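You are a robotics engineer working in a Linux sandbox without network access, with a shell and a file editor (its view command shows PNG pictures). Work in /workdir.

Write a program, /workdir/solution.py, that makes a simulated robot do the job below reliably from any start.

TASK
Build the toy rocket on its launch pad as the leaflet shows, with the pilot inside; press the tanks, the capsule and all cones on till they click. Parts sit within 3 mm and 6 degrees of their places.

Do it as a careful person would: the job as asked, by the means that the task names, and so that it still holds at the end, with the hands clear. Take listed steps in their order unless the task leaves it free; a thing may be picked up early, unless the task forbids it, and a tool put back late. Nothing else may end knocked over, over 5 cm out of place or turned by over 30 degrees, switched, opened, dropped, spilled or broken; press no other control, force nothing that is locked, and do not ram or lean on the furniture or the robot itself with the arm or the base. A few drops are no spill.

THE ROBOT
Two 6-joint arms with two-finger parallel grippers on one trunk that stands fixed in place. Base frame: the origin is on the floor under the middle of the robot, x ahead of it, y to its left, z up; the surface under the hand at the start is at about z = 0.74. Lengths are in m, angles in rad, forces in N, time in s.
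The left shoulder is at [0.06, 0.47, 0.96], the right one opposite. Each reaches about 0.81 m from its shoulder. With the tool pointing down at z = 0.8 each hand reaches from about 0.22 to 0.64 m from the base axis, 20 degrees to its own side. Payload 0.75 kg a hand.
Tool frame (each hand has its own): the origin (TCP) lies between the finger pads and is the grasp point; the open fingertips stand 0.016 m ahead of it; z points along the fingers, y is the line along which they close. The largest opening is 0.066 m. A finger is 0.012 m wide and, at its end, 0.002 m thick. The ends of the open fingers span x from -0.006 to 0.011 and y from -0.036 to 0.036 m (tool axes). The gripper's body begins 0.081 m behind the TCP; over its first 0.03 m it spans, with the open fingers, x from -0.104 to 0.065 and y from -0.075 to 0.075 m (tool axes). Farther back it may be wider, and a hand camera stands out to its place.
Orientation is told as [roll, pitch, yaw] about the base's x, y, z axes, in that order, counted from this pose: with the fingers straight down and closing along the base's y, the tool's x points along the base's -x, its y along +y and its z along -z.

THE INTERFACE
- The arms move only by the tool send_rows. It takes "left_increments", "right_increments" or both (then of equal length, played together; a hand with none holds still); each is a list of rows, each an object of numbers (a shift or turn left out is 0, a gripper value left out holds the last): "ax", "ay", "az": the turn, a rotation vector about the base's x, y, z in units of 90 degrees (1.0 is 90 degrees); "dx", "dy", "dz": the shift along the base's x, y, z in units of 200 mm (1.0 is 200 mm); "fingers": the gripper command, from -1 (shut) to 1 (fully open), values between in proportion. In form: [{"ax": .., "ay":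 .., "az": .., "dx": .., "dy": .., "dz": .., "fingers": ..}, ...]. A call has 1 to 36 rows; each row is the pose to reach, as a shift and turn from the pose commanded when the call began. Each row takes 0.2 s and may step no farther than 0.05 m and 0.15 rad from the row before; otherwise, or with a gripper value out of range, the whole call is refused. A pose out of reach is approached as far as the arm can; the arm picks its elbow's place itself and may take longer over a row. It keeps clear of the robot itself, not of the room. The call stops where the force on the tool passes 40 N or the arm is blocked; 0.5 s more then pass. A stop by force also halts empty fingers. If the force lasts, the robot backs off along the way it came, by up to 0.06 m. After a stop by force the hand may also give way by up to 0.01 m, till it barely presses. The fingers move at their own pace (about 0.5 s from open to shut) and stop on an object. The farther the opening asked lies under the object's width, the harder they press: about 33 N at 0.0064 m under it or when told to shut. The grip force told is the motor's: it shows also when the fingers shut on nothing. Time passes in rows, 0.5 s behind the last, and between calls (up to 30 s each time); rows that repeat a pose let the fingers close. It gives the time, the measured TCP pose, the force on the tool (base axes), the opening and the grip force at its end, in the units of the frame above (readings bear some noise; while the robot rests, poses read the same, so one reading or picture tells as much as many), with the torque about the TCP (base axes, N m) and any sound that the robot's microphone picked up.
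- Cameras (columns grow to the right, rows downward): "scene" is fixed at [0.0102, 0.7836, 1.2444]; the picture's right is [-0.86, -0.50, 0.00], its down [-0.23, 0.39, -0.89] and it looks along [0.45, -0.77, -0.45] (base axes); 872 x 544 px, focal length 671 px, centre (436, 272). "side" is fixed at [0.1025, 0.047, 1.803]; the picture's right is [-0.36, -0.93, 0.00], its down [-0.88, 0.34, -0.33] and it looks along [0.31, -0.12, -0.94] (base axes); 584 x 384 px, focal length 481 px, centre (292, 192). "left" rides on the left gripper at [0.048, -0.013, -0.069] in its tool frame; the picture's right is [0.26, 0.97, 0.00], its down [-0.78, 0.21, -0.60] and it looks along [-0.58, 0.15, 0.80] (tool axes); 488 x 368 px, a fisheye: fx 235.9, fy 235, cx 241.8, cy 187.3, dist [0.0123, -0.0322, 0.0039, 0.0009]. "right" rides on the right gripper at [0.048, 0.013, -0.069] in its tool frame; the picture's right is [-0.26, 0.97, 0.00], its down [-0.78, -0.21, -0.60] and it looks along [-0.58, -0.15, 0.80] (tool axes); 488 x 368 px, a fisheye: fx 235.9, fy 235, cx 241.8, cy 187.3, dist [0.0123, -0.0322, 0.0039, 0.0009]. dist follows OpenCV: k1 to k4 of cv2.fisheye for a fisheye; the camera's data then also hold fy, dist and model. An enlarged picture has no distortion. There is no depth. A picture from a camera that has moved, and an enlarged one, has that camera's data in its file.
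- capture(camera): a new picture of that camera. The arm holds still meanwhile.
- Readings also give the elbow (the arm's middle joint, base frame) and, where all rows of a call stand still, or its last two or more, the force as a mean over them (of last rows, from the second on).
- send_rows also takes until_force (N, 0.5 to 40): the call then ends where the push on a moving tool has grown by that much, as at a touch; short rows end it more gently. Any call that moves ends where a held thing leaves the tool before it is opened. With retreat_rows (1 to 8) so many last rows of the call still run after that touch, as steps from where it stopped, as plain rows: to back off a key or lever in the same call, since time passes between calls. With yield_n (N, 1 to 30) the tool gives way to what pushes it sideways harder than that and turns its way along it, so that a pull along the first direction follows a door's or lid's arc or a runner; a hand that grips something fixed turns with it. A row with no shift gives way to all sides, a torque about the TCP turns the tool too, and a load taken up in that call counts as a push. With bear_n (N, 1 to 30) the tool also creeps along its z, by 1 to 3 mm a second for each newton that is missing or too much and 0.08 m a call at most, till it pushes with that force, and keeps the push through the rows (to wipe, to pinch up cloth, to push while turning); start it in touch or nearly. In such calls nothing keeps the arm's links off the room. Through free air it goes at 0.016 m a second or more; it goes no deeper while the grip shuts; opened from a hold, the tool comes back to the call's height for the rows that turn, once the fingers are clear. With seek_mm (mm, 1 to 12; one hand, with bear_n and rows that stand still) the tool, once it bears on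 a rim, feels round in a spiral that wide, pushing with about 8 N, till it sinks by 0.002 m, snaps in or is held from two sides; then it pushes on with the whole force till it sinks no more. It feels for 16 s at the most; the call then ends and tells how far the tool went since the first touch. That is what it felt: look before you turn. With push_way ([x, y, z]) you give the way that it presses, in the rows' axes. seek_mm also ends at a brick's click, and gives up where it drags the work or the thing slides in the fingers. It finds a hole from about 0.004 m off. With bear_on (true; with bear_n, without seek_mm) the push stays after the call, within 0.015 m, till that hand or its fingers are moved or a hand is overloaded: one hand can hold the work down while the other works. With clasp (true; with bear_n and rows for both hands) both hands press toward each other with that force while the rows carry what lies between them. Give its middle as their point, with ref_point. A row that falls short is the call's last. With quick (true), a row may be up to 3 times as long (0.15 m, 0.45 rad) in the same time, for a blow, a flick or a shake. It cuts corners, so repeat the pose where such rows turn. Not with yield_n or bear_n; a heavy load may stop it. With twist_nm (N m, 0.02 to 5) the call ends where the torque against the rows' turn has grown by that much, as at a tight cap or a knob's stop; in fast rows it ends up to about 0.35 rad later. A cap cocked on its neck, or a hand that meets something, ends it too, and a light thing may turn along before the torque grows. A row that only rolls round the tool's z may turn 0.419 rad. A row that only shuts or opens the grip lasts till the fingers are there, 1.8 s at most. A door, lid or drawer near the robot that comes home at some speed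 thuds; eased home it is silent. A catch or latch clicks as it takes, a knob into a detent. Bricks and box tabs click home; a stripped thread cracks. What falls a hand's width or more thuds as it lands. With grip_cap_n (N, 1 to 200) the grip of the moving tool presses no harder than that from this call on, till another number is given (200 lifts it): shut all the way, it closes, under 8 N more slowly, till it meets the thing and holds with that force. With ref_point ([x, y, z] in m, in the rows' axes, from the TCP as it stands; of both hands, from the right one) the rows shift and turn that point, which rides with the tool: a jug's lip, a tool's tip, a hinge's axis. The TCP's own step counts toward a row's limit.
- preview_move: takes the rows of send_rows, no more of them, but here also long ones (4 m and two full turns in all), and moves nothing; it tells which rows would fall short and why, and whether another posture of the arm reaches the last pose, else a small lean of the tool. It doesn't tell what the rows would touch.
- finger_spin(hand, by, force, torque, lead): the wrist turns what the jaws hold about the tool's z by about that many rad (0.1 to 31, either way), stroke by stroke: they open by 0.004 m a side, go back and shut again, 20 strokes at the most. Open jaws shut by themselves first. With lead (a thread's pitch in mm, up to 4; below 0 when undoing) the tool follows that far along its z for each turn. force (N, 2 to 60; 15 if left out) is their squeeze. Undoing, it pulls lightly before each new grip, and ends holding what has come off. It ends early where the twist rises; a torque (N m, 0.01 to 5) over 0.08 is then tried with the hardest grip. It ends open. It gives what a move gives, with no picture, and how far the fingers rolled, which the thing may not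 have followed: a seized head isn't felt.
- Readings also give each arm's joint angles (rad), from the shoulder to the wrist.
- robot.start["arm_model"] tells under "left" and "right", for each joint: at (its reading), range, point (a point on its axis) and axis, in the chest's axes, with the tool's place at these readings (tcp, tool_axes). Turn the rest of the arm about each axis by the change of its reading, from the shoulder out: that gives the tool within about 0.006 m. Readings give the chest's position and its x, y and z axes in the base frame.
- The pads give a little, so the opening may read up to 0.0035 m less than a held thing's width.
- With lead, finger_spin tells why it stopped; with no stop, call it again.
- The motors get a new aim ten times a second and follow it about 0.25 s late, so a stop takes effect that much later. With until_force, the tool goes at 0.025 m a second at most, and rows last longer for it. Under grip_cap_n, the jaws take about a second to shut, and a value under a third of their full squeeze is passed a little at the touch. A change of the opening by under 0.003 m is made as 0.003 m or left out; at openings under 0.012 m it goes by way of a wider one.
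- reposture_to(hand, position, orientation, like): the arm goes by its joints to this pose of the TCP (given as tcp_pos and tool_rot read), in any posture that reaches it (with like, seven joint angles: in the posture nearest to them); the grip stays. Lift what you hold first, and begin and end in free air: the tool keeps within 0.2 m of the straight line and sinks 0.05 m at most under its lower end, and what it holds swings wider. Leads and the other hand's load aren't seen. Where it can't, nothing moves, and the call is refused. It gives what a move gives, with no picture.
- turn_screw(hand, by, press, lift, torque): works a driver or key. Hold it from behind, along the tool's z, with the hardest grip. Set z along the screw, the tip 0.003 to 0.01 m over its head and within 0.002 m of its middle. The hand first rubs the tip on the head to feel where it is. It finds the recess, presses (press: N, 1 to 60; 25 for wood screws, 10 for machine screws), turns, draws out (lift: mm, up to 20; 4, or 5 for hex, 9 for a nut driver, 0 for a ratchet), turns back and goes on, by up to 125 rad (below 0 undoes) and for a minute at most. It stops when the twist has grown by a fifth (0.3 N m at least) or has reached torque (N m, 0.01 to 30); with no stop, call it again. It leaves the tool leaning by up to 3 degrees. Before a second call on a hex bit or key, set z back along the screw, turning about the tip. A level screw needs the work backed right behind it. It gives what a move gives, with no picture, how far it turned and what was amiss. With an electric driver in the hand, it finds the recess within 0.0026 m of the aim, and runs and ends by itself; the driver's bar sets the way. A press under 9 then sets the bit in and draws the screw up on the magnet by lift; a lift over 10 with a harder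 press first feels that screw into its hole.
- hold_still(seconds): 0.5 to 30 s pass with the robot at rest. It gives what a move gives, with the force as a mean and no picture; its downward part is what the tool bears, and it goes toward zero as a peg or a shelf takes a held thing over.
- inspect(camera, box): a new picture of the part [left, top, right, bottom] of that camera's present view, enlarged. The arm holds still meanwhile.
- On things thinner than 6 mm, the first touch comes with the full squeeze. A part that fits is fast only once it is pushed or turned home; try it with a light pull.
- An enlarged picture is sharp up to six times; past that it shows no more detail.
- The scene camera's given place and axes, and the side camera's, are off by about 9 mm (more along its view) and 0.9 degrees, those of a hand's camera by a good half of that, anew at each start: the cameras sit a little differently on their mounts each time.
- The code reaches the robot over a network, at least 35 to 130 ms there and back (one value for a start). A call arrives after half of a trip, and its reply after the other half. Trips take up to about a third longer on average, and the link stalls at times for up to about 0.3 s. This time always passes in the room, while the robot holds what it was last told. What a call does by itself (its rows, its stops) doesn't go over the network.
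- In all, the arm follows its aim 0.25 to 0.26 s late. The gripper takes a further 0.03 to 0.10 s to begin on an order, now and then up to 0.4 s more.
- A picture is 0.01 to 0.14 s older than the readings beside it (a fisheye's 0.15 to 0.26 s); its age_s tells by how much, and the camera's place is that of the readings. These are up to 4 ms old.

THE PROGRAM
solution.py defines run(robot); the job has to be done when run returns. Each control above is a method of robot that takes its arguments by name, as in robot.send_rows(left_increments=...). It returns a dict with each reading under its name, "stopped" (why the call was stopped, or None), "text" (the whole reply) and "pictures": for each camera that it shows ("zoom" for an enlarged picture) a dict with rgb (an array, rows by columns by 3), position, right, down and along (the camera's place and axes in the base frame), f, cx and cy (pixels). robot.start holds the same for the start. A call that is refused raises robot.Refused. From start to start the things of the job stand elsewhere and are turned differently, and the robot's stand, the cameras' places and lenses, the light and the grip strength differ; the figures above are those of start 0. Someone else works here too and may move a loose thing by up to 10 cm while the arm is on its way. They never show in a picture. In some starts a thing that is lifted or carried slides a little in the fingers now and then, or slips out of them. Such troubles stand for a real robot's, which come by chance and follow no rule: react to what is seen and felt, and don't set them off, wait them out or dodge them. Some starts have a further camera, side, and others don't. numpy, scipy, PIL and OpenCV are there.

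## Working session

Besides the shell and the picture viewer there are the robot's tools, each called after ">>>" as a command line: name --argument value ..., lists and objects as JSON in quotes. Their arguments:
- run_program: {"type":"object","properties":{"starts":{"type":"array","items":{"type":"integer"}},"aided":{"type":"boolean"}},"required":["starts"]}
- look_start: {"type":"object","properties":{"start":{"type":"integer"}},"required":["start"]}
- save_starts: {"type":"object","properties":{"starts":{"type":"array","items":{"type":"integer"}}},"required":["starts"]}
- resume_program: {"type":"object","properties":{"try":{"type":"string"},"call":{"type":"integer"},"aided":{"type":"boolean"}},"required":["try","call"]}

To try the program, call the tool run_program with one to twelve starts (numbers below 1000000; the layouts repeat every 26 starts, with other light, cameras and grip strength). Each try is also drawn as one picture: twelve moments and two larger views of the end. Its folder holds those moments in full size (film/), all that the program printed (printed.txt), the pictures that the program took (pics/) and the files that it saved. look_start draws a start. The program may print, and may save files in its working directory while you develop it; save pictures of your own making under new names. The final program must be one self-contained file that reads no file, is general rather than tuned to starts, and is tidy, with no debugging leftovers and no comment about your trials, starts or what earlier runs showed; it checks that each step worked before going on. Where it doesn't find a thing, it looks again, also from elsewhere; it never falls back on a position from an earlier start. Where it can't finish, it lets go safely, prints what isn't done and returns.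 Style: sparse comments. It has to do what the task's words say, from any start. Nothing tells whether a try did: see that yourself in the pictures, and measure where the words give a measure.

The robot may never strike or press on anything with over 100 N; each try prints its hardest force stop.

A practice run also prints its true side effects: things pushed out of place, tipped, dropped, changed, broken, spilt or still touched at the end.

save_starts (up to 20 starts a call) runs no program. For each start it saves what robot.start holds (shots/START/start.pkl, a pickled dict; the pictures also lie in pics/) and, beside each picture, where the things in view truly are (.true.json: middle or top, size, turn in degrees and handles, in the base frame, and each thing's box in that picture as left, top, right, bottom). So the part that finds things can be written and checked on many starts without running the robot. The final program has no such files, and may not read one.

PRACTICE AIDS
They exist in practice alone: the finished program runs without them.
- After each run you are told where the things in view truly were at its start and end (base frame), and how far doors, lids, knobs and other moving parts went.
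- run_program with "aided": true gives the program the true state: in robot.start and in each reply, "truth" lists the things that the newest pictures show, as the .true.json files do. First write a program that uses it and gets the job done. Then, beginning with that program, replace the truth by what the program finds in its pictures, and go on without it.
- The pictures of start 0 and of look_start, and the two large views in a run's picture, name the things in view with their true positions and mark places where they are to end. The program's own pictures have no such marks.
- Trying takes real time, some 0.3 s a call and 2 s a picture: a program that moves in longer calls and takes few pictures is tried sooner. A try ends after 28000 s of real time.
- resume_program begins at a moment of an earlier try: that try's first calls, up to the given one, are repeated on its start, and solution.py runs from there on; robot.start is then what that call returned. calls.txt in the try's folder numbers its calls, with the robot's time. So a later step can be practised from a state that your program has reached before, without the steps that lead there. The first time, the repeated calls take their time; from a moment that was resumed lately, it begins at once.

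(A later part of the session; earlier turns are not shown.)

```bash
cd /workdir; cp dev/solution_037.py solution.py; for s in 17 18; do echo "=== $s"; tac runs/044_start$s/log.txt | sed '/DROPPED/q' | tac | grep -v "^ *File\|\^\^\|guess \|^    [a-z]" | cut -c1-230 | head -75; done; for s in 14 15 19 21 22 23; do echo "== $s"; grep "Trouble\|STUDY\|DROPPED" runs/044_start$s/log.txt | uniq | cut -c1-150; done
```

```text
=== 17
DROPPED ['tail', 0.44231377420026796, 0] 12 [0.3768, 0.0856, 0.8725]
Trouble: the left arm let go for practice.
     fallen [(0.74, 0.74, [0.466, 0.069, 0.764], 91), (0.74, 0.74, [0.466, 0.068, 0.764], 92), (0.74, 0.74, [0.466, 0.068, 0.764], 92), (0.74, 0.74, [0.466, 0.069, 0.765], 91)]
     STUDY tail [0.465 0.067 0.765] 90 ['0.74', '0.70', '0.72']
     spare 21.4 0.052000000000000005 usual 39.7 [[0.118, -0.524, -0.844, 0.487], [0.174, -0.826, 0.537, 0.052], [-0.978, -0.21, -0.007, 0.765]]
     sight tail 0.71 [-0.8  1.5 -2.3  0.5  0.2 -0.2]
     sight tail 0.70 [0.5 0.2 0.6 0.1 0.1 0.2]
     sight tail 0.67 [-0.2  0.  -0.9 -0.   0.1 -0.1]
     miss [ 0.  -1.2 -2. ] True
     sight tail 0.68 [ 0.3 -0.1  0.8 -0.1 -0.1 -0. ]
     miss [1.2 0.8 0.5] True
     sight tail 0.64 [-0.3 -0.1  0.1  0.  -0.   0. ]
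     sunk [0.8 1.7 0.8]
     width 51.0 of 52
     sight tail 0.62 [ 0.5 -0.2  0.6 -0.2  0.2 -0. ]
     sight tail 0.72 [-2.4  0.5  0.5  1.2  1.   0.2]
     sight tail 0.72 [-0.1  0.2 -0.5  0.1  0.1  0. ]
     miss [-0.1  0.2 -1.2] True
     sight tail 0.71 [ 1.2  0.2 -2.4  0.4  0.2  0.3]
     sunk [ -5.9   0.6 -13.1]
Trouble: the fingers do not get round the tail.
     spare 4.0 0.052000000000000005 usual 89.8 [[0.108, -0.527, -0.843, 0.338], [0.179, -0.824, 0.538, 0.057], [-0.978, -0.209, 0.005, 0.768]]
     sight tail 0.75 [-0.2  1.7 -3.2 -4.7  2.2 -0. ]
     sight tail 0.73 [-0.4  0.3 -0.2  0.2  0.   0.1]
     sight tail 0.70 [ 0.  -0.4  0.3 -0.2  0.2 -0.1]
     miss [0.8 1.4 0.8] True
     sight tail 0.71 [-0.   0.1  0.3 -0.1 -0.1  0.1]
     sunk [2.5 2.  2.7]
     width 51.0 of 52
   [160 send_rows] stopped in row 5 (left hand): the held thing left the tool; the commanded pose is now the measured one
Trouble: the left arm stopped in row 5 (left hand): the held thing left the tool; the commanded pose is now the measured one.
     fallen [(0.78, 0.78, [0.313, 0.072, 0.765], 92), (0.78, 0.78, [0.313, 0.072, 0.765], 92), (0.78, 0.78, [0.313, 0.072, 0.765], 92), (0.5, 0.5, [0.321, 0.057, 0.772], 0)]
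     STUDY tail [0.31  0.07  0.766] 90 ['0.75', '0.66', '0.72']
     spare 2.7 0.052000000000000005 usual 103.4 [[0.243, 0.245, -0.938, 0.336], [0.667, 0.66, 0.345, 0.06], [0.704, -0.71, -0.003, 0.766]]
     sight tail 0.77 [ 0.2 -0.3  0.1 -0.3 -0.  -0. ]
     sight tail 0.75 [-0.2  0.2 -0.1  0.1 -0.1  0. ]
     miss [-0.7 -0.8 -0.1] True
     sight tail 0.68 [-0.1 -0.  -0.2 -0.   0.  -0. ]
     sunk [ 2.1 -0.2 -0.7]
     width 51.0 of 52
     sight tail 0.68 [-0.4  0.3  0.8  0.1  0.  -0.1]
     sight tail 0.71 [-0.4  2.   0.6  0.4  0.2  0.8]
     sight tail 0.73 [0.4 0.  0.1 0.  0.2 0.2]
     miss [ 0.2  0.8 -0.1] True
     sight tail 0.68 [ 0.5  0.6  1.1  0.1 -0.   0.1]
     sunk [ 1.9 -0.3  1.5]
     width 49.7 of 52
   [207 send_rows] left hand out of reach, approached as far as the arm can: row 3 (row 3: the arm would meet the robot's body; short by 0.004 m and 0.0 rad) | the left forearm leant on something, up to 10 N
   [208 send_rows] left hand out of reach, approached as far as the arm can: row 1 (row 1: the arm would meet the robot's body; short by 0.01 m and 0.017 rad) | the left forearm leant on something, up to 8 N
Trouble: the left arm does not get there.
   [209 send_rows] the left forearm leant on something, up to 7 N
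   [210 send_rows] the left forearm leant on something, up to 7 N
Trouble: reposture_to was refused: it found no way there; nothing moved.
   [212 send_rows] the left forearm leant on something, up to 7 N
   [213 send_rows] the left forearm leant on something, up to 7 N
Trouble: reposture_to was refused: it found no way there; nothing moved.
   [215 send_rows] the left forearm leant on something, up to 6 N
   [216 send_rows] the left forearm leant on something, up to 6 N
Trouble: reposture_to was refused: it found no way there; nothing moved.
   [218 send_rows] the left forearm leant on something, up to 6 N
   [219 send_rows] the left forearm leant on something, up to 7 N
Trouble: reposture_to was refused: it found no way there; nothing moved.
Traceback (most recent call last):
vis.Trouble: reposture_to was refused: it found no way there; nothing moved

   [221 send_rows] the left forearm leant on something, up to 10 N
=== 18
DROPPED ['fin', 0.6424177105882101, 2] 13 [0.4759, 0.0125, 0.9139]
Trouble: the right arm let go for practice.
     fallen [(0.59, 0.59, [0.493, -0.004, 0.76], 92), (0.59, 0.59, [0.493, -0.004, 0.76], 93), (0.4, 0.4, [0.516, 0.029, 0.755], 89), (0.37, 0.37, [0.491, -0.015, 0.763], 47)]
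     STUDY fin [ 0.494 -0.003  0.758] 90 ['0.60', '0.57', '0.62']
     spare 3.0 0.023 usual 508.4 [[-0.099, -0.0, 0.995, 0.466], [-0.993, 0.067, -0.098, 0.021], [-0.066, -0.998, -0.007, 0.759]]
     present 170.3 9.3 -144
     move 12.3 [0. 0. 0.] -144 0.052
     sight pad 0.67 [ 0.8  0.6 -1.  -0.5 -0.  -0.3]
     sight pad 0.68 [-0.1  0.3  0.2  0.  -0.2  0.3]
     miss [-1.6 -0.7 -0. ] False
     width 51.1 of 52
     sight pad 0.58 [-0.  -2.3 -0.9  0.2  0.5 11. ]
     move 11.4 [-0.002 -0.007  0.   ] -84 0.052
     sight pad 0.65 [ 1.2  0.1 -0.3  0.1 -0.4  2.2]
     sight pad 0.64 [-0.1  0.6  0.3 -0.1 -0.1  0.1]
     miss [-1.7 -0.4 -0.3] False
     width 50.8 of 52
     sight pad 0.62 [1.2 0.4 0.7 0.4 0.1 1.8]
     move 5.3 [-0.003 -0.009  0.   ] -45 0.052
     sight pad 0.64 [ 0.5  0.5 -1.2 -0.2  0.   0.3]
     sight pad 0.66 [ 0.2 -0.1  0.4 -0.2 -0.2  0.1]
     miss [ 0.1 -1.  -0.7] False
     width 51.1 of 52
     sight pad 0.64 [ 0.9 -0.5 -0.5  0.2  0.   4.4]
     sight fin 0.07 [-14.1   5.1   8.8  -4.7   0.4   0.1]
Trouble: the fin is not where it was.
     fallen [(0.57, 0.57, [0.446, 0.094, 0.758], 91), (0.56, 0.56, [0.446, 0.093, 0.759], 90), (0.56, 0.56, [0.446, 0.092, 0.757], 96), (0.35, 0.35, [0.44, 0.061, 0.788], 0)]
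     STUDY fin [0.447 0.094 0.758] 90 ['0.56']
     spare 113.5 0.023 usual 242.8 [[-0.72, 0.049, -0.692, 0.484], [0.69, -0.057, -0.721, 0.102], [-0.075, -0.997, 0.007, 0.759]]
     present 3.2 3.2 0
     sight fin 0.53 [-0.6 -0.1 -0.2 -0.   0.   0.1]
     sight fin 0.51 [-0.2  0.2  0.4  0.1 -0.   0. ]
     sight fin 0.53 [ 0.2  0.1 -0.1 -0.  -0.1  0. ]
     sight fin 0.53 [-0.  -0.1 -0.  -0.   0.   0. ]
     sight fin 0.50 [ 0.  -0.1  0.4 -0.1 -0.2 -0.1]
     miss [ 41.3  28.  -11.9] True
     sight fin 0.50 [-0.1 -0.2 -0.2  0.   0.   0. ]
     miss [ 38.7  25.7 -14.9] True
     sight fin 0.51 [-0.  -0.1  0.  -0.1 -0.1 -0. ]
     miss [ 40.9  26.8 -11.5] True
     sight fin 0.51 [-0.2  0.4 -0.1  0.3  0.4  0. ]
     miss [ 43.3  28.7 -10.4] True
     sight fin 0.51 [ 0.  -0.3  0.3 -0.3 -0.4 -0. ]
     sunk [ 32.7  27.1 -38.1]
Trouble: the fingers do not get round the fin.
     spare 112.4 0.023 usual 242.0 [[-0.72, 0.055, -0.692, 0.483], [0.689, -0.058, -0.722, 0.102], [-0.08, -0.997, 0.003, 0.76]]
     present 3.2 3.2 0
     sight fin 0.62 [ 0.3  2.  -0.8  0.4  0.5  0.3]
     sight fin 0.62 [ 0.5  0.3 -0.5  0.4  0.5 -0.1]
     miss [-13.8  -0.2  -5.6] True
     sight fin 0.63 [-0.  -0.1  0.1 -0.  -0.   0. ]
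     miss [-14.4   1.9  -3.9] True
     sight fin 0.60 [ 0.  -0.4  0.3 -0.2 -0.3 -0.1]
     miss [-13.5   3.9  -3.8] True
     sight fin 0.60 [-0.2 -0.2  0.1 -0.  -0.1  0. ]
     miss [-12.9   3.7  -3. ] True
     sight fin 0.60 [ 0.2  0.2 -0.2  0.   0.1 -0. ]
     sunk [-35.1   3.5 -22.8]
Trouble: the fingers do not get round the fin.
     spare 118.5 0.023 usual 246.6 [[-0.722, 0.044, -0.69, 0.484], [0.689, -0.049, -0.724, 0.103], [-0.065, -0.998, 0.005, 0.759]]
     present 3.2 3.2 0
     sight fin 0.52 [-0.5 -1.2  0.8 -0.4 -0.4 -0. ]
     sight fin 0.53 [ 0.   0.2  0.1  0.   0.1 -0.1]
     sight fin 0.53 [-0.2 -0.4 -0.3 -0.1  0.   0.1]
     sight fin 0.53 [-0.1  0.2  0.1 -0.   0.  -0. ]
     sight fin 0.49 [-0.  -0.3  0.3 -0.  -0.1 -0.1]
     miss [ 39.2  26.2 -16.3] True
     sight fin 0.51 [-0.1  0.   0.1  0.  -0.   0. ]
     miss [ 42.6  28.6 -11.1] True
     sight fin 0.51 [ 0.4  0.1 -0.5 -0.  -0.   0. ]
     miss [ 36.6  25.  -16.9] True
     sight fin 0.55 [-0.2 -0.  -1.3  0.   0.1 -0. ]
     miss [ 42.9  28.7 -11.9] True
     sight fin 0.54 [0.2 0.1 1.1 0.2 0.2 0. ]
     sunk [ 35.6  26.8 -32. ]
== 14
DROPPED ['bell', 0.30110356593349763, 0] 9 [0.5925, 0.2623, 0.9237]
Trouble: the left arm let go for practice.
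     STUDY bell [0.613 0.301 0.758] 9 ['0.68', '0.63', '0.46']
Trouble: the bell is not where it was.
     STUDY bell [0.613 0.302 0.758] 9 ['0.68', '0.63', '0.48']
DROPPED ['fin', 0.345927654452589, 0] 6 [0.4432, -0.117, 0.9125]
Trouble: the right arm let go for practice.
     STUDY fin [ 0.461 -0.109  0.742] 90 ['0.60', '0.66', '0.66']
== 15
DROPPED ['bell', 0.8617678642733396, 0] 20 [0.3908, -0.0257, 0.8485]
Trouble: the left arm let go for practice.
     STUDY bell [0.495 0.015 0.756] 104 ['0.70', '0.71', '0.79']
DROPPED ['fin', 0.4402651186790748, 2] 15 [0.354, -0.2222, 0.9177]
Trouble: the right arm let go for practice.
     STUDY fin [ 0.342 -0.236  0.756] 119 ['0.71', '0.75', '0.74']
Trouble: the fingers did not close on the fin.
== 19
DROPPED ['bell', 0.6835292003759547, 0] 18 [0.3816, -0.0151, 0.8562]
Trouble: the left arm let go for practice.
     STUDY bell [0.379 0.027 0.764] 0 ['0.62', '0.70', '0.71']
Trouble: the right arm stopped in row 5 (right hand): the held thing left the tool; the commanded pose is now the measured one.
     STUDY fin [ 0.415 -0.218  0.769] 97 ['0.78', '0.67', '0.62']
DROPPED ['fin', 0.7477418589728103, 1] 26 [0.3525, -0.0487, 0.9127]
Trouble: the right arm let go for practice.
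     STUDY fin [ 0.342 -0.127  0.748] 89 ['0.68', '0.66', '0.74']
== 21
DROPPED ['tail', 0.3102353384232339, 0] 9 [0.3723, 0.1449, 0.867]
Trouble: the left arm let go for practice.
     STUDY tail [0.363 0.176 0.778] 10 ['0.73', '0.72', '0.65']
DROPPED ['fin', 0.7259223632809865, 2] 26 [0.3393, -0.0506, 0.9161]
Trouble: the right arm let go for practice.
Trouble: no fin is in sight.
    raise Trouble(last)
vis.Trouble: no fin is in sight
== 22
DROPPED ['tail', 0.6180574431512398, 0] 16 [0.4284, -0.0119, 0.8676]
Trouble: the left arm let go for practice.
     STUDY tail [0.433 0.038 0.78 ] 1 ['0.65', '0.69', '0.59']
DROPPED ['fin', 0.2802636281478298, 0] 5 [0.4647, -0.1413, 0.9082]
Trouble: the right arm let go for practice.
     STUDY fin [ 0.481 -0.117  0.742] 90 ['0.66', '0.67', '0.62']
Trouble: the right arm stopped in row 5 (right hand): the held thing left the tool; the commanded pose is now the measured one.
     STUDY fin [ 0.475 -0.117  0.742] 90 ['0.67', '0.68', '0.66']
== 23
Trouble: the pad is not where it was.
DROPPED ['bell', 0.9272269038182097, 0] 25 [0.4301, 0.0387, 0.8459]
Trouble: the left arm let go for practice.
     STUDY bell [0.426 0.039 0.766] 0 ['0.64', '0.64', '0.60']
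Trouble: the left arm stopped in row 1 (left hand): the held thing left the tool; the commanded pose is now the measured one.
     STUDY bell [0.427 0.039 0.766] 0 ['0.64', '0.65', '0.59']
DROPPED ['tail', 0.7556722898306855, 0] 22 [0.4233, 0.0513, 0.8708]
Trouble: the left arm let go for practice.
Trouble: no tail is in sight.
    raise Trouble(last)
vis.Trouble: no tail is in sight
```

```bash
cd /workdir; ls; ls src dev | head -150; wc -l src/* solution.py; cmp solution.py dev/solution_037.py && echo same037
```

```text
__pycache__
build.py
dev
last.sh
mont.py
ov.py
pics
runs
shots
solution.py
src
start0
t_reach.py
t_top.py
truth.py
v
dev:
__pycache__
dbg.py
drop.json
ed.py
hand.pkl
kin.py
main.py
main_drop.py
main_lean.py
main_slip.py
main_tour.py
pad3.pkl
pmodels.py
resume.txt
shapes.pkl
solution_031.py
solution_035.py
solution_037.py
src_027
src_029
src_030
src_031
src_034
src_035
src_037
src_041
src_042
sum.sh
t_110.py
t_121.py
t_121b.py
t_121c.py
t_121d.py
t_bench.py
t_bench2.py
t_bench3.py
t_bias.py
t_big.py
t_cal.py
t_cap.py
t_chk.py
t_climb.py
t_err.py
t_fall.py
t_fall2.py
t_fall3.py
t_fall4.py
t_fall5.py
t_fall6.py
t_fall7.py
t_fall8.py
t_fin.py
t_fin2.py
t_fing.py
t_fing2.py
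t_free.py
t_head.py
t_kin.py
t_lag.py
t_low.py
t_meet.py
t_meet2.py
t_meet3.py
t_mos.py
t_mos2.py
t_near.py
t_near2.py
t_pad.py
t_pad1.py
t_pilot2.py
t_pink.py
t_pres.py
t_q.py
t_reg.py
t_runup.py
t_runup2.py
t_s2.py
t_s3.py
t_s4.py
t_s5.py
t_search.py
t_shape.py
t_sight.py
t_slid.py
t_slide.py
t_spare.py
t_spot.py
t_stiff.py
t_sweep.py
t_tip.py
t_top2.py
t_touch.py
t_x.py
tours.pkl
unused.py
vis.py
wrap.py

src:
a_geom.py
b_shapes.py
c_models.py
d_vision.py
e_arm.py
f_search.py
g_plan.py
h_job.py
   104 src/a_geom.py
   188 src/b_shapes.py
    82 src/c_models.py
   227 src/d_vision.py
   286 src/e_arm.py
   226 src/f_search.py
   216 src/g_plan.py
   745 src/h_job.py
  1974 solution.py
  4048 total
same037
```

```bash
cd /workdir; sed -n 1,400p src/h_job.py
```

```text
# ---------------------------------------------------------------- the job

STATION = np.array([0.39, -0.02])
BENCH_HEIGHT, STAND_HEIGHT, TABLE_LENGTH = 0.125, 0.14, 1.02
TABLE_VIEWS = ((-0.10, 0.10, 0.95, 15, -20), (-0.14, 0.32, 0.99, 5, 0), (-0.02, 0.38, 0.98, 15, -65),
               (-0.06, 0.22, 0.98, 10, 45))


class Part:
    def __init__(self, kind, T, side=None):
        self.kind, self.shape, self.T, self.side = kind, kind.shape, T, side
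        self.arm = self.by = self.taken = self.hold = self.gripped = self.bound = self.seat = None
        self.snaps, self.misses, self.lost, self.grasps, self.awkward = 0, 0, 0, [], False

    def clicked(self):
        return self.arm.snaps > self.snaps

    def middle(self):
        return apply(self.T, self.shape.middle)

    def doubt(self, shift, tilt):
        return spread(self.T, shift, tilt, 0.01 if self.kind.round else tilt)


class Job:
    def __init__(self, robot):
        self.arms = {side: Arm(robot, side) for side in ("left", "right")}
        self.floor, self.wall = np.full(Survey.SIZE, TABLE), -np.inf
        self.pad, self.origin, self.free = None, None, None
        self.loose, self.fixtures, self.built, self.backdrop = [], [], [], {}
        self.veers = {arm: itertools.cycle((0.0, 0.3, -0.3)) for arm in self.arms.values()}

    # ---- the scene

    def rocket(self):
        return Shape(Placed(SHAPES["pad"], np.eye(4)), *(Placed(kind.shape, T) for kind, T in self.built))

    def bodies(self, without=None):
        parts = [(p.shape, p.T) for p in self.loose if p is not without and p.hold is None]
        return parts + ([] if self.pad is None or without is self.pad else [(self.rocket(), self.pad.T)])

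    def terrain(self, without=None):
        return Terrain(self.floor, self.wall, self.bodies(without) + self.fixtures)

    def ground(self):
        """The height at which loose things rest, all over the table and on the pad."""
        on_pad = Terrain(self.floor, self.wall, [(SHAPES["pad"], self.pad.T)]).height > self.floor + MM
        return TABLE + 0.004 + 0.012 * on_pad

    def vacant(self, kind):
        """The seats for this kind that are not filled yet."""
        filled = [T for k, T in self.built if k is kind]
        return [seat for seat in dict(STEPS)[kind.name] if all(norm(gap(seat, T)[:3]) > MM for T in filled)]

    def near(self, T, without=None):
        return [(shape, S) for shape, S in self.bodies(without) if norm(gap(S, T)[:2]) < 0.13]

    def over(self, arm, goal, part=None):
        """Two poses that lead the hand and what it holds over everything to above the goal."""
        here = arm.tool()
        hang = 0.02
        if part is not None and part.hold is not None:
            hang = max(hang, *(T[2, 3] - corners(part.shape, T @ part.hold)[:, 2].min() for T in (here, goal)))
        z = self.terrain().highest(here[:3, 3], goal[:3, 3], 0.11) + hang + 0.04
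        return [shifted(T, max(z - T[2, 3], 0.0) * UP) for T in (here, goal)]

    def load(self, arm):
        return next((p for p in self.loose if p.hold is not None and p.arm is arm), None)

    def park(self, arm):
        home, load = pointing([0.3, 0.33 * arm.sign, 1.03], 10 * DEG, 0), self.load(arm)
        if norm(gap(home, arm.tool())[:3]) > 0.05:
            arm.move(*self.over(arm, home, load), home, width=None if load else OPEN)
        if arm.adrift:
            arm.reset(arm.joints(home))

    def other(self, arm):
        return self.arms["left" if arm.side == "right" else "right"]

    def use(self, arm):
        """This arm, with the other one out of its way."""
        self.park(self.other(arm))
        return arm

    # ---- finding things

    def tour(self, arm, middle, veer=0.0):
        """Pictures of this arm's half of the table, and enlarged ones of the pad where it shows."""
        views, zooms = [], []
        for x, y, z, tilt, yaw in TABLE_VIEWS:
            T = pointing([middle[0] + x, middle[1] + y * arm.sign, z], tilt * DEG, yaw * DEG * arm.sign + veer)
            arm.move(*self.over(arm, T), width=OPEN)
            self.glance(arm, views, zooms)
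        return views, zooms

    def glance(self, arm, views, zooms):
        views.append(arm.look())
        guess = spot_pad(views[-1])
        if guess is not None and not self.built:
            zooms.append((arm.look(corners(SHAPES["pad"], guess), 15), guess))
        return guess

    def explore(self):
        """Looks over the table with both hands and calibrates the arms on the pad."""
        views, zooms = {}, []
        for arm in self.arms.values():
            arm.reset(arm.joints(pointing([0.3, 0.33 * arm.sign, 1.03], 10 * DEG, 0)))
        for arm in self.arms.values():
            views[arm], guess = [], None
            for x, y in ((0.36, 0.14), (0.42, 0.05), (0.3, 0.05)):
                arm.move(pointing([x, y * arm.sign, 1.02], 8 * DEG, -10 * DEG * arm.sign), width=OPEN)
                arm.gain = arm.gain * balance(arm.look())
                guess = self.glance(arm, views[arm], zooms)
                if guess is not None:
                    break
            if guess is None:
                raise Trouble("the launch pad is not in sight")
            more = self.tour(arm, guess[:3, 3])
            views[arm] += more[0]
            zooms += more[1]
            self.park(arm)
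            find_fingers(arm, views[arm])
        self.sight_pad(zooms)
        for arm in views:
            views[arm] = [arm.placed(view) for view in views[arm]]
        self.map_floor(Survey(sum(views.values(), [])))
        for arm in views:
            self.search(arm, views[arm], [kind for kind in KINDS.values() if kind.side == arm.side])
        self.fixtures = [(HOLDER, p.T) for p in self.loose if p.kind.name == "fin"]
        if len(self.loose) == sum(len(seats) for _, seats in STEPS):
            self.backdrop = {arm: self.blank(views[arm][-len(TABLE_VIEWS):], KINDS.values()) for arm in views}

    def sight_pad(self, zooms):
        fits = [(view, turned_pad(view.arm.placed(view), guess)) for view, guess in zooms]
        fits = [(view, ways) for view, ways in fits if max(f.score for f in ways) > 0.55 and ways[0].count > 120]
        if len({view.arm for view, _ in fits}) < 2:
            raise Trouble("the launch pad does not show clearly")

        def like(ways, T):
            return max(ways, key=lambda f: abs(f.T[:3, 0] @ T[:3, 0]))

        T = max((f.T for f in max(fits, key=lambda v: v[1][0].score * v[1][0].count)[1]),
                key=lambda T: sum(like(ways, T).score for _, ways in fits))
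        sightings = [(view, like(ways, T)) for view, ways in fits]
        for _, found in sightings:
            found.T = found.T @ spun(np.pi * (found.T[:3, 0] @ T[:3, 0] < 0))
        T, misses = calibrate(list(self.arms.values()), T, sightings)
        print("     misses", (misses * 1e3).round(1))  # dbg
        if np.mean(misses < 0.004) < 0.6:
            raise Trouble("the views of the launch pad do not agree")
        self.pad, self.origin = Part(KINDS["pad"], T), T[:3, 3]

    def map_floor(self, survey):
        """Marks the boards, their pegs, the leaflet and the furniture, and where the table is bare."""
        wood, grey = (survey.tinted(colour, TABLE + 0.005) for colour in (WOOD, WHITE))
        boards = cv2.morphologyEx((wood > 0.5).astype(np.uint8), cv2.MORPH_OPEN, disc(0.006))
        boards = cv2.morphologyEx(boards, cv2.MORPH_CLOSE, disc(0.024)) > 0
        X, Y, _ = np.moveaxis(Survey.grid(0.0), -1, 0)
        x, y = X - self.origin[0], Y - self.origin[1]
        notch = find_notch(grey, (np.abs(x - 0.12) < 0.15) & (np.abs(y - 0.43) < 0.12))
        bench = BENCH_HEIGHT * ((X > notch[0] - 0.006) & (Y > notch[1] - 0.003))
        leaflet = np.clip(2 * (x - 0.115), 0, 0.26) * (np.abs(y) < 0.25)
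        pegs = boards * (0.006 + 0.006 * (grey > 0.75))
        self.floor = TABLE + np.maximum.reduce([pegs, leaflet, bench, STAND_HEIGHT * (X < 0.17)])
        self.wall = notch[1] - TABLE_LENGTH
        self.free = (self.floor <= TABLE) & ((grey > 0.4) | (np.hypot(x, y) < 0.1))

    def blank(self, views, kinds):
        """Takes the colours of these kinds out of the views wherever known things show them."""
        colours = [kind.colour for kind in kinds]
        for view in views:
            view.colours[..., colours] *= ~covered(view, self.bodies())[..., colours]
        return views

    def candidates(self, arm, survey, kind, count, region, again):
        """Scored poses for so many parts of a kind; on a second look also for parts that have fallen."""
        def score(T, views):
            doubt, others = Part(kind, T).doubt(0.005, 0.12), self.near(T) if again else ()
            fits = [fit(view, kind.shape, T, doubt, others, (5, 4, 3)) for view in views]
            return sum(f.score * f.count for f in fits) / (sum(f.count for f in fits) + 10)

        def novelty(T):
            return score(T, survey.views) - max(score(T, self.backdrop.get(arm, ())) - 0.3, 0)

        ground = self.ground()
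        poses = survey.find(kind.shape, kind.colour, kind.stances, ground, region, count + 3)
        if again:
            seeds = poses + survey.find(kind.shape, kind.colour, kind.fallen, ground, region, count + 9)
            seeds = sorted(seeds, key=novelty)[-count - 3:]
            poses += [tumbled(survey.views, self.near(T), kind.shape, T, ground).T for T in seeds]
            poses += [self.pad.T @ seat for seat in self.vacant(kind)]
            print("     fallen", [(round(score(T, survey.views), 2), round(novelty(T), 2), apply(T, kind.shape.middle).round(3).tolist(), round(lean(T) / DEG)) for T in sorted(poses, key=novelty)[:-5:-1]])  # dbg
        return [(novelty(T) - 0.04 * (lean(T) > 2 * DEG), T) for T in poses]

    def search(self, arm, views, kinds, again=False):
        """Finds the parts of these kinds that are not known, and shares the likely spots out among them."""
        self.loose = [p for p in self.loose if not p.lost]
        kinds = [k for k in kinds for _ in range(len(self.vacant(k)) - sum(p.kind is k for p in self.loose))]
        survey, grid = Survey(self.blank(views, kinds) if again else views), Survey.grid(0.0)
        x, y, _ = np.moveaxis(grid - self.origin, -1, 0)
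        region = (np.abs(x + 0.04) < 0.25) & (np.abs(y * arm.sign - 0.29) < 0.27 + 0.06 * again)
        region &= (self.floor < TABLE + 0.1) & (grid[..., 1] > self.wall) & ((x < 0.11) | (np.abs(y) > 0.12))
        for part, radius in [(self.pad, 0.075 * (not again))] + [(p, 0.02) for p in self.loose]:
            region &= np.linalg.norm((grid - part.middle())[..., :2], axis=-1) > radius
        hits = [(score, Part(kind, T, arm.side)) for kind in dict.fromkeys(kinds)
                for score, T in self.candidates(arm, survey, kind, kinds.count(kind), region, again)]
        spots, found = [], []
        for score, part in sorted(hits, key=lambda h: -h[0]):
            spot = next((s for at, s in spots if norm((at - part.middle())[:2]) < 0.025), None)
            if spot is None:
                spots.append((part.middle(), spot := {}))
            spot.setdefault(part.kind, (score, part))
        table = np.reshape([spot.get(kind, [0])[0] for kind in kinds for _, spot in spots], (len(kinds), len(spots)))
        for i, j in zip(*linear_sum_assignment(-table ** 2)):
            if table[i, j] > 0.45:
                part = spots[j][1][kinds[i]][1]
                fits = [Fit(part.shape, part.T, sights(views), part.T, part.doubt(0.005, tilt), (5, 4, 3))
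                        for tilt in (0.005, 0.12)]
                part.T = max(fits, key=lambda f: f.score - 0.03 * (lean(f.T) > 2 * DEG)).T
                found.append(part)
        self.loose += found
        return found

    def study(self, arm, part):
        """Settles from close looks on several sides how a part lies that has fallen or was moved."""
        shape, middle, others, views = part.shape, part.middle(), self.near(part.T, part), []
        for side in (-0.8, 0, 0.8):
            way = heading(middle - arm.chain.shoulder) + side
            path = self.over(arm, pointing(middle - 0.06 * level(way), 20 * DEG, way))
            if strain(arm, path[-1], self.wall) < 20:
                arm.move(*path, width=OPEN)
                views.append(arm.look(middle + np.r_[np.eye(3), -np.eye(3)] * (shape.radius + 0.008)))

        def judged(T):
            fits = [locate(view, shape, T, 0.012, Part(part.kind, T).doubt(0.01, 0.05), others) for view in views]
            print(f"       guess {lean(T)/DEG:.0f} {apply(T, shape.middle).round(3)}", [f"{f.score:.2f}/{f.count:.0f}" for f in fits], round(sum(f.count * (f.score - 0.4) for f in fits)))  # dbg
            return sum(f.count * (f.score - 0.4) for f in fits), fits

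        guesses = [part.T] + [tumbled([view], others, shape, part.T, self.ground(), (28, 14)).T for view in views]
        guesses += [turned(T, np.pi * T[:3, 0], shape.middle) for T in guesses if part.kind.name != "fin"]
        if views:
            fits = max(map(judged, guesses), key=lambda option: option[0])[1]
            part.T, part.lost = fits[0].T, np.mean([f.score for f in fits]) < 0.48
            print("     STUDY", part.kind.name, part.middle().round(3), round(lean(part.T) / DEG), [f"{f.score:.2f}" for f in fits])  # dbg

    def known(self, kind):
        """The parts of this kind, after another look over the table if one has got lost or none is known."""
        first = self.arms[kind.side]
        for arm in (first, self.other(first), None):
            parts = [p for p in self.loose if p.kind is kind]
            if parts and not any(p.lost for p in parts):
                return parts
            if arm is not None:
                kinds = [k for k in KINDS.values() if k is kind or k.side == arm.side]
                views = self.tour(self.use(arm), self.origin, next(self.veers[arm]))[0]
                for part in self.search(arm, views, kinds, True):
                    self.study(arm, part)
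        raise Trouble(f"no {kind.name} is in sight")

    def sight(self, arm, part, reach):
        """Looks closely at a part that rests within reach of its known place."""
        shape = self.rocket() if part is self.pad else part.shape
        around = corners(shape, part.T)
        view = arm.look(np.vstack([around + d for d in np.r_[np.eye(3), -np.eye(3)] * reach]))
        others = self.near(part.T, part) + [self.other(arm).hand()]
        still = spread(part.T, reach / 2, 0.01, 0.01 if part.kind.round else 5 * reach)
        found = locate(view, shape, part.T, reach, still, others)
        if found.score < 0.7:
            turns = ([0.3 * level(a) for a in np.arange(6) * np.pi / 3] if part.kind.round
                     else [a * UP for a in (-0.35, -0.17, 0.17, 0.35)])
            guesses = [part.T] + [turned(part.T, turn, shape.middle) for turn in turns if reach > 0.005]
            other = max((locate(view, shape, T, reach, part.doubt(reach, 0.15), others, 1) for T in guesses),
                        key=lambda f: f.score)
            found = other if other.score > found.score + 0.04 else found
        sunk = part.T[2, 3] - found.T[2, 3]
        if abs(sunk) > 0.006:
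            other = locate(view, shape, shifted(found.T, sunk * UP), 0.003, still, others, 1)
            found = max(found, other, key=lambda f: f.score - 5 * abs(part.T[2, 3] - f.T[2, 3]))
        print(f"     sight {part.kind.name} {found.score:.2f} {(gap(found.T, part.T)*U6).round(1)}")  # dbg
        if found.score < 0.55 and reach > 0.01 and part.hold is None and part is not self.pad:
            fallen = tumbled([view], others, shape, found.T, self.ground(), (28, 14))
            if fallen.score > max(0.6, found.score + 0.15):
                part.T, part.lost = fallen.T, 0
                raise Trouble(f"the {part.kind.name} lies otherwise than it seemed")
        if found.score < (0.45 if reach > 0.01 else 0.33):
            part.lost += 1
            raise Trouble(f"the {part.kind.name} is not where it was")
        part.T, part.lost = found.T, 0

    # ---- taking

    def straddle(self, arm, part, by, grasp):
        """Brings the open fingers round a part. Where they may catch, they line up over it and then sink gently."""
        def miss(short):
            return apply(inv(shifted(by.reach(part.T, grasp), short)) @ arm.tool(), FINGERTIP) - FINGERTIP

        def stop(short):
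            for _ in range(4):
                arm.settle(shifted(by.reach(part.T, grasp), short))
                self.sight(arm, part, 0.004)
                print('     miss', (miss(short) * 1e3).round(1), np.any(short))  # dbg
                if np.abs(miss(short)).max() < 0.0018:
                    break

        snug = by.width > OPEN - 0.02 and by.top > by.grip[2] + 0.01
        if snug or lean(part.T) > 25 * DEG or part.grasps[1:] and part is not self.pad:
            closing = (part.T @ grasp)[:3, 1]
            rest = 0.03 * unit(UP - closing[2] * closing)
            stop(rest)
            arm.sink(-rest)
            self.sight(arm, part, 0.004)
            print('     sunk', (miss(0) * 1e3).round(1))  # dbg
            if unit(rest) @ arm.tool()[:3, :3] @ miss(0) > 0.007 or snug and np.abs(miss(0)).max() > 0.007:
                raise Trouble(f"the fingers do not get round the {by.name}")
            if snug or np.abs(miss(0)).max() < 0.0018:
                return
        stop(0)

    def take(self, arm, part, by, plan):
        """Grips a part by a hold. plan() gives the grasp for the part's present pose."""
        grasp = plan()
        for attempt in range(4):
            above = shifted(part.T @ grasp, (by.over + 0.025) * UP)
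            far = norm(gap(above, arm.tool()) * [1, 1, 0, 0.05, 0.05, 0.05]) > 0.02
            arm.settle(above, self.over(arm, above) if far else (), width=by.opening)
            self.sight(arm, part, 0.008 if attempt else 0.025)
            grasp = grasp if attempt else plan()
            miss = gap(shifted(part.T @ grasp, (by.over + 0.025) * UP), arm.tool())
            if norm(miss[:3]) < 0.005 and norm(miss[3:]) < 5 * DEG:
                break
        part.grasps.append(grasp)
        self.straddle(arm, part, by, grasp)
        taken = arm.tool()
        arm.grip(0.0)
        print(f"     width {arm.width*1e3:.1f} of {by.width*1e3:.0f}")  # dbg
        if abs(arm.width + 0.0015 - by.width) > min(0.005, by.width / 2):
            arm.grip(by.opening)
            raise Trouble(f"the fingers did not close on the {by.name}")
        hold = inv(taken) @ part.T
        part.hold = part.gripped = shifted(hold, [0, -apply(hold, by.grip)[1], 0])
        part.arm, part.by, part.taken, part.snaps = arm, by, taken, arm.snaps

    def let_go(self, arm, part):
        """Eases off, opens the fingers and draws them up."""
        arm.play([arm.q + 0.5 * arm.lag])
        arm.grip(min(OPEN, part.by.width + 0.014))
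        part.hold = None
        arm.rise(part.by.over + 0.022)

    def hand_over(self, part, place):
        """Holds a part out to the other hand, which takes it in the way it goes on."""
        giver, taker, opening = self.use(part.arm), self.other(part.arm), part.by.opening
        part.T = giver.tool() @ part.hold
        self.sight(giver, part, 0.008)
        part.hold = inv(giver.tool()) @ part.T
        grasp, meeting = best_meeting(giver, taker, part, self.pad.T @ place, self.terrain())
        offer = meeting @ inv(part.hold)
        up, over = self.over(giver, offer, part)
        giver.move(shifted(up, max(over[2, 3] - up[2, 3], 0) * UP), over, offer)
        part.T = giver.tool() @ part.hold
        taker.move(shifted(part.T @ grasp, (part.kind.over + 0.07) * UP))
        try:
            self.take(taker, part, part.kind, lambda: grasp)
        except Trouble:
            taker.rise(0.07)
            raise
        part.awkward = False
        giver.grip(opening)
        giver.move(raised(giver.tool(giver.aim), -0.07))

    # ---- the pad

    def station(self):
        """The bare spot where both arms can work best, with the pegs across the right arm's way."""
        room = self.free & (self.terrain(self.pad).height <= TABLE + 0.001)
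        room = cv2.erode(room.astype(np.uint8), disc(0.084)) > 0
        room[Survey.index(self.pad.T[:3, 3])] = True
        spots = Survey.grid(TABLE)[room]
        spot = spots[np.linalg.norm(spots[:, :2] - STATION, axis=1).argmin()]
        return upright(spot, heading(self.arms["right"].chain.shoulder - spot) + np.pi / 2)

    def plan_move(self, way, turn):
        """The arm, hold, grasp and path that take the pad easiest and farthest by this way and turn."""
        pad, whole, terrain, options = self.pad, self.terrain(), self.terrain(self.pad), []
        kinds = [TAIL_ON_PAD] if self.built else [KINDS["pad"], ROUND_POST]
        for arm, kind in itertools.product(self.arms.values(), kinds):
            points = hand_points(kind.opening)
            grasps = [kind.grasp(tilt * DEG, w) for tilt in range(10, 55, 8) for w in kind.ways]
            firsts = [effort(arm, pad.T @ grasp, 0.04, whole, points) + 6 * (kind is ROUND_POST) for grasp in grasps]
            for k in np.argsort(firsts)[:24]:
                for s, t in itertools.product((1, 0.5) if norm(way) > 0.04 else (1,), (1, 0.5, 0.25, 0)):
                    if t == 0 and norm(way) < 0.04:
                        continue
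                    path = [shifted(pad.T, f * s * way) @ spun(f * t * turn) for f in np.arange(1, 7) / 6]
                    cost = max(effort(arm, T @ grasps[k], 0.04, terrain, points) for T in path[1::2])
                    left = 60 * (1 - s) * norm(way) + 3 * (1 - t) * abs(turn) + 3 * (s * t < 1)
                    options.append((firsts[k] + cost + left, arm, kind, grasps[k], path))
        print(f"     move {min(o[0] for o in options):.1f} {way.round(3)} {turn/DEG:.0f} {min(options, key=lambda o: o[0])[2].width:.3f}")  # dbg
```

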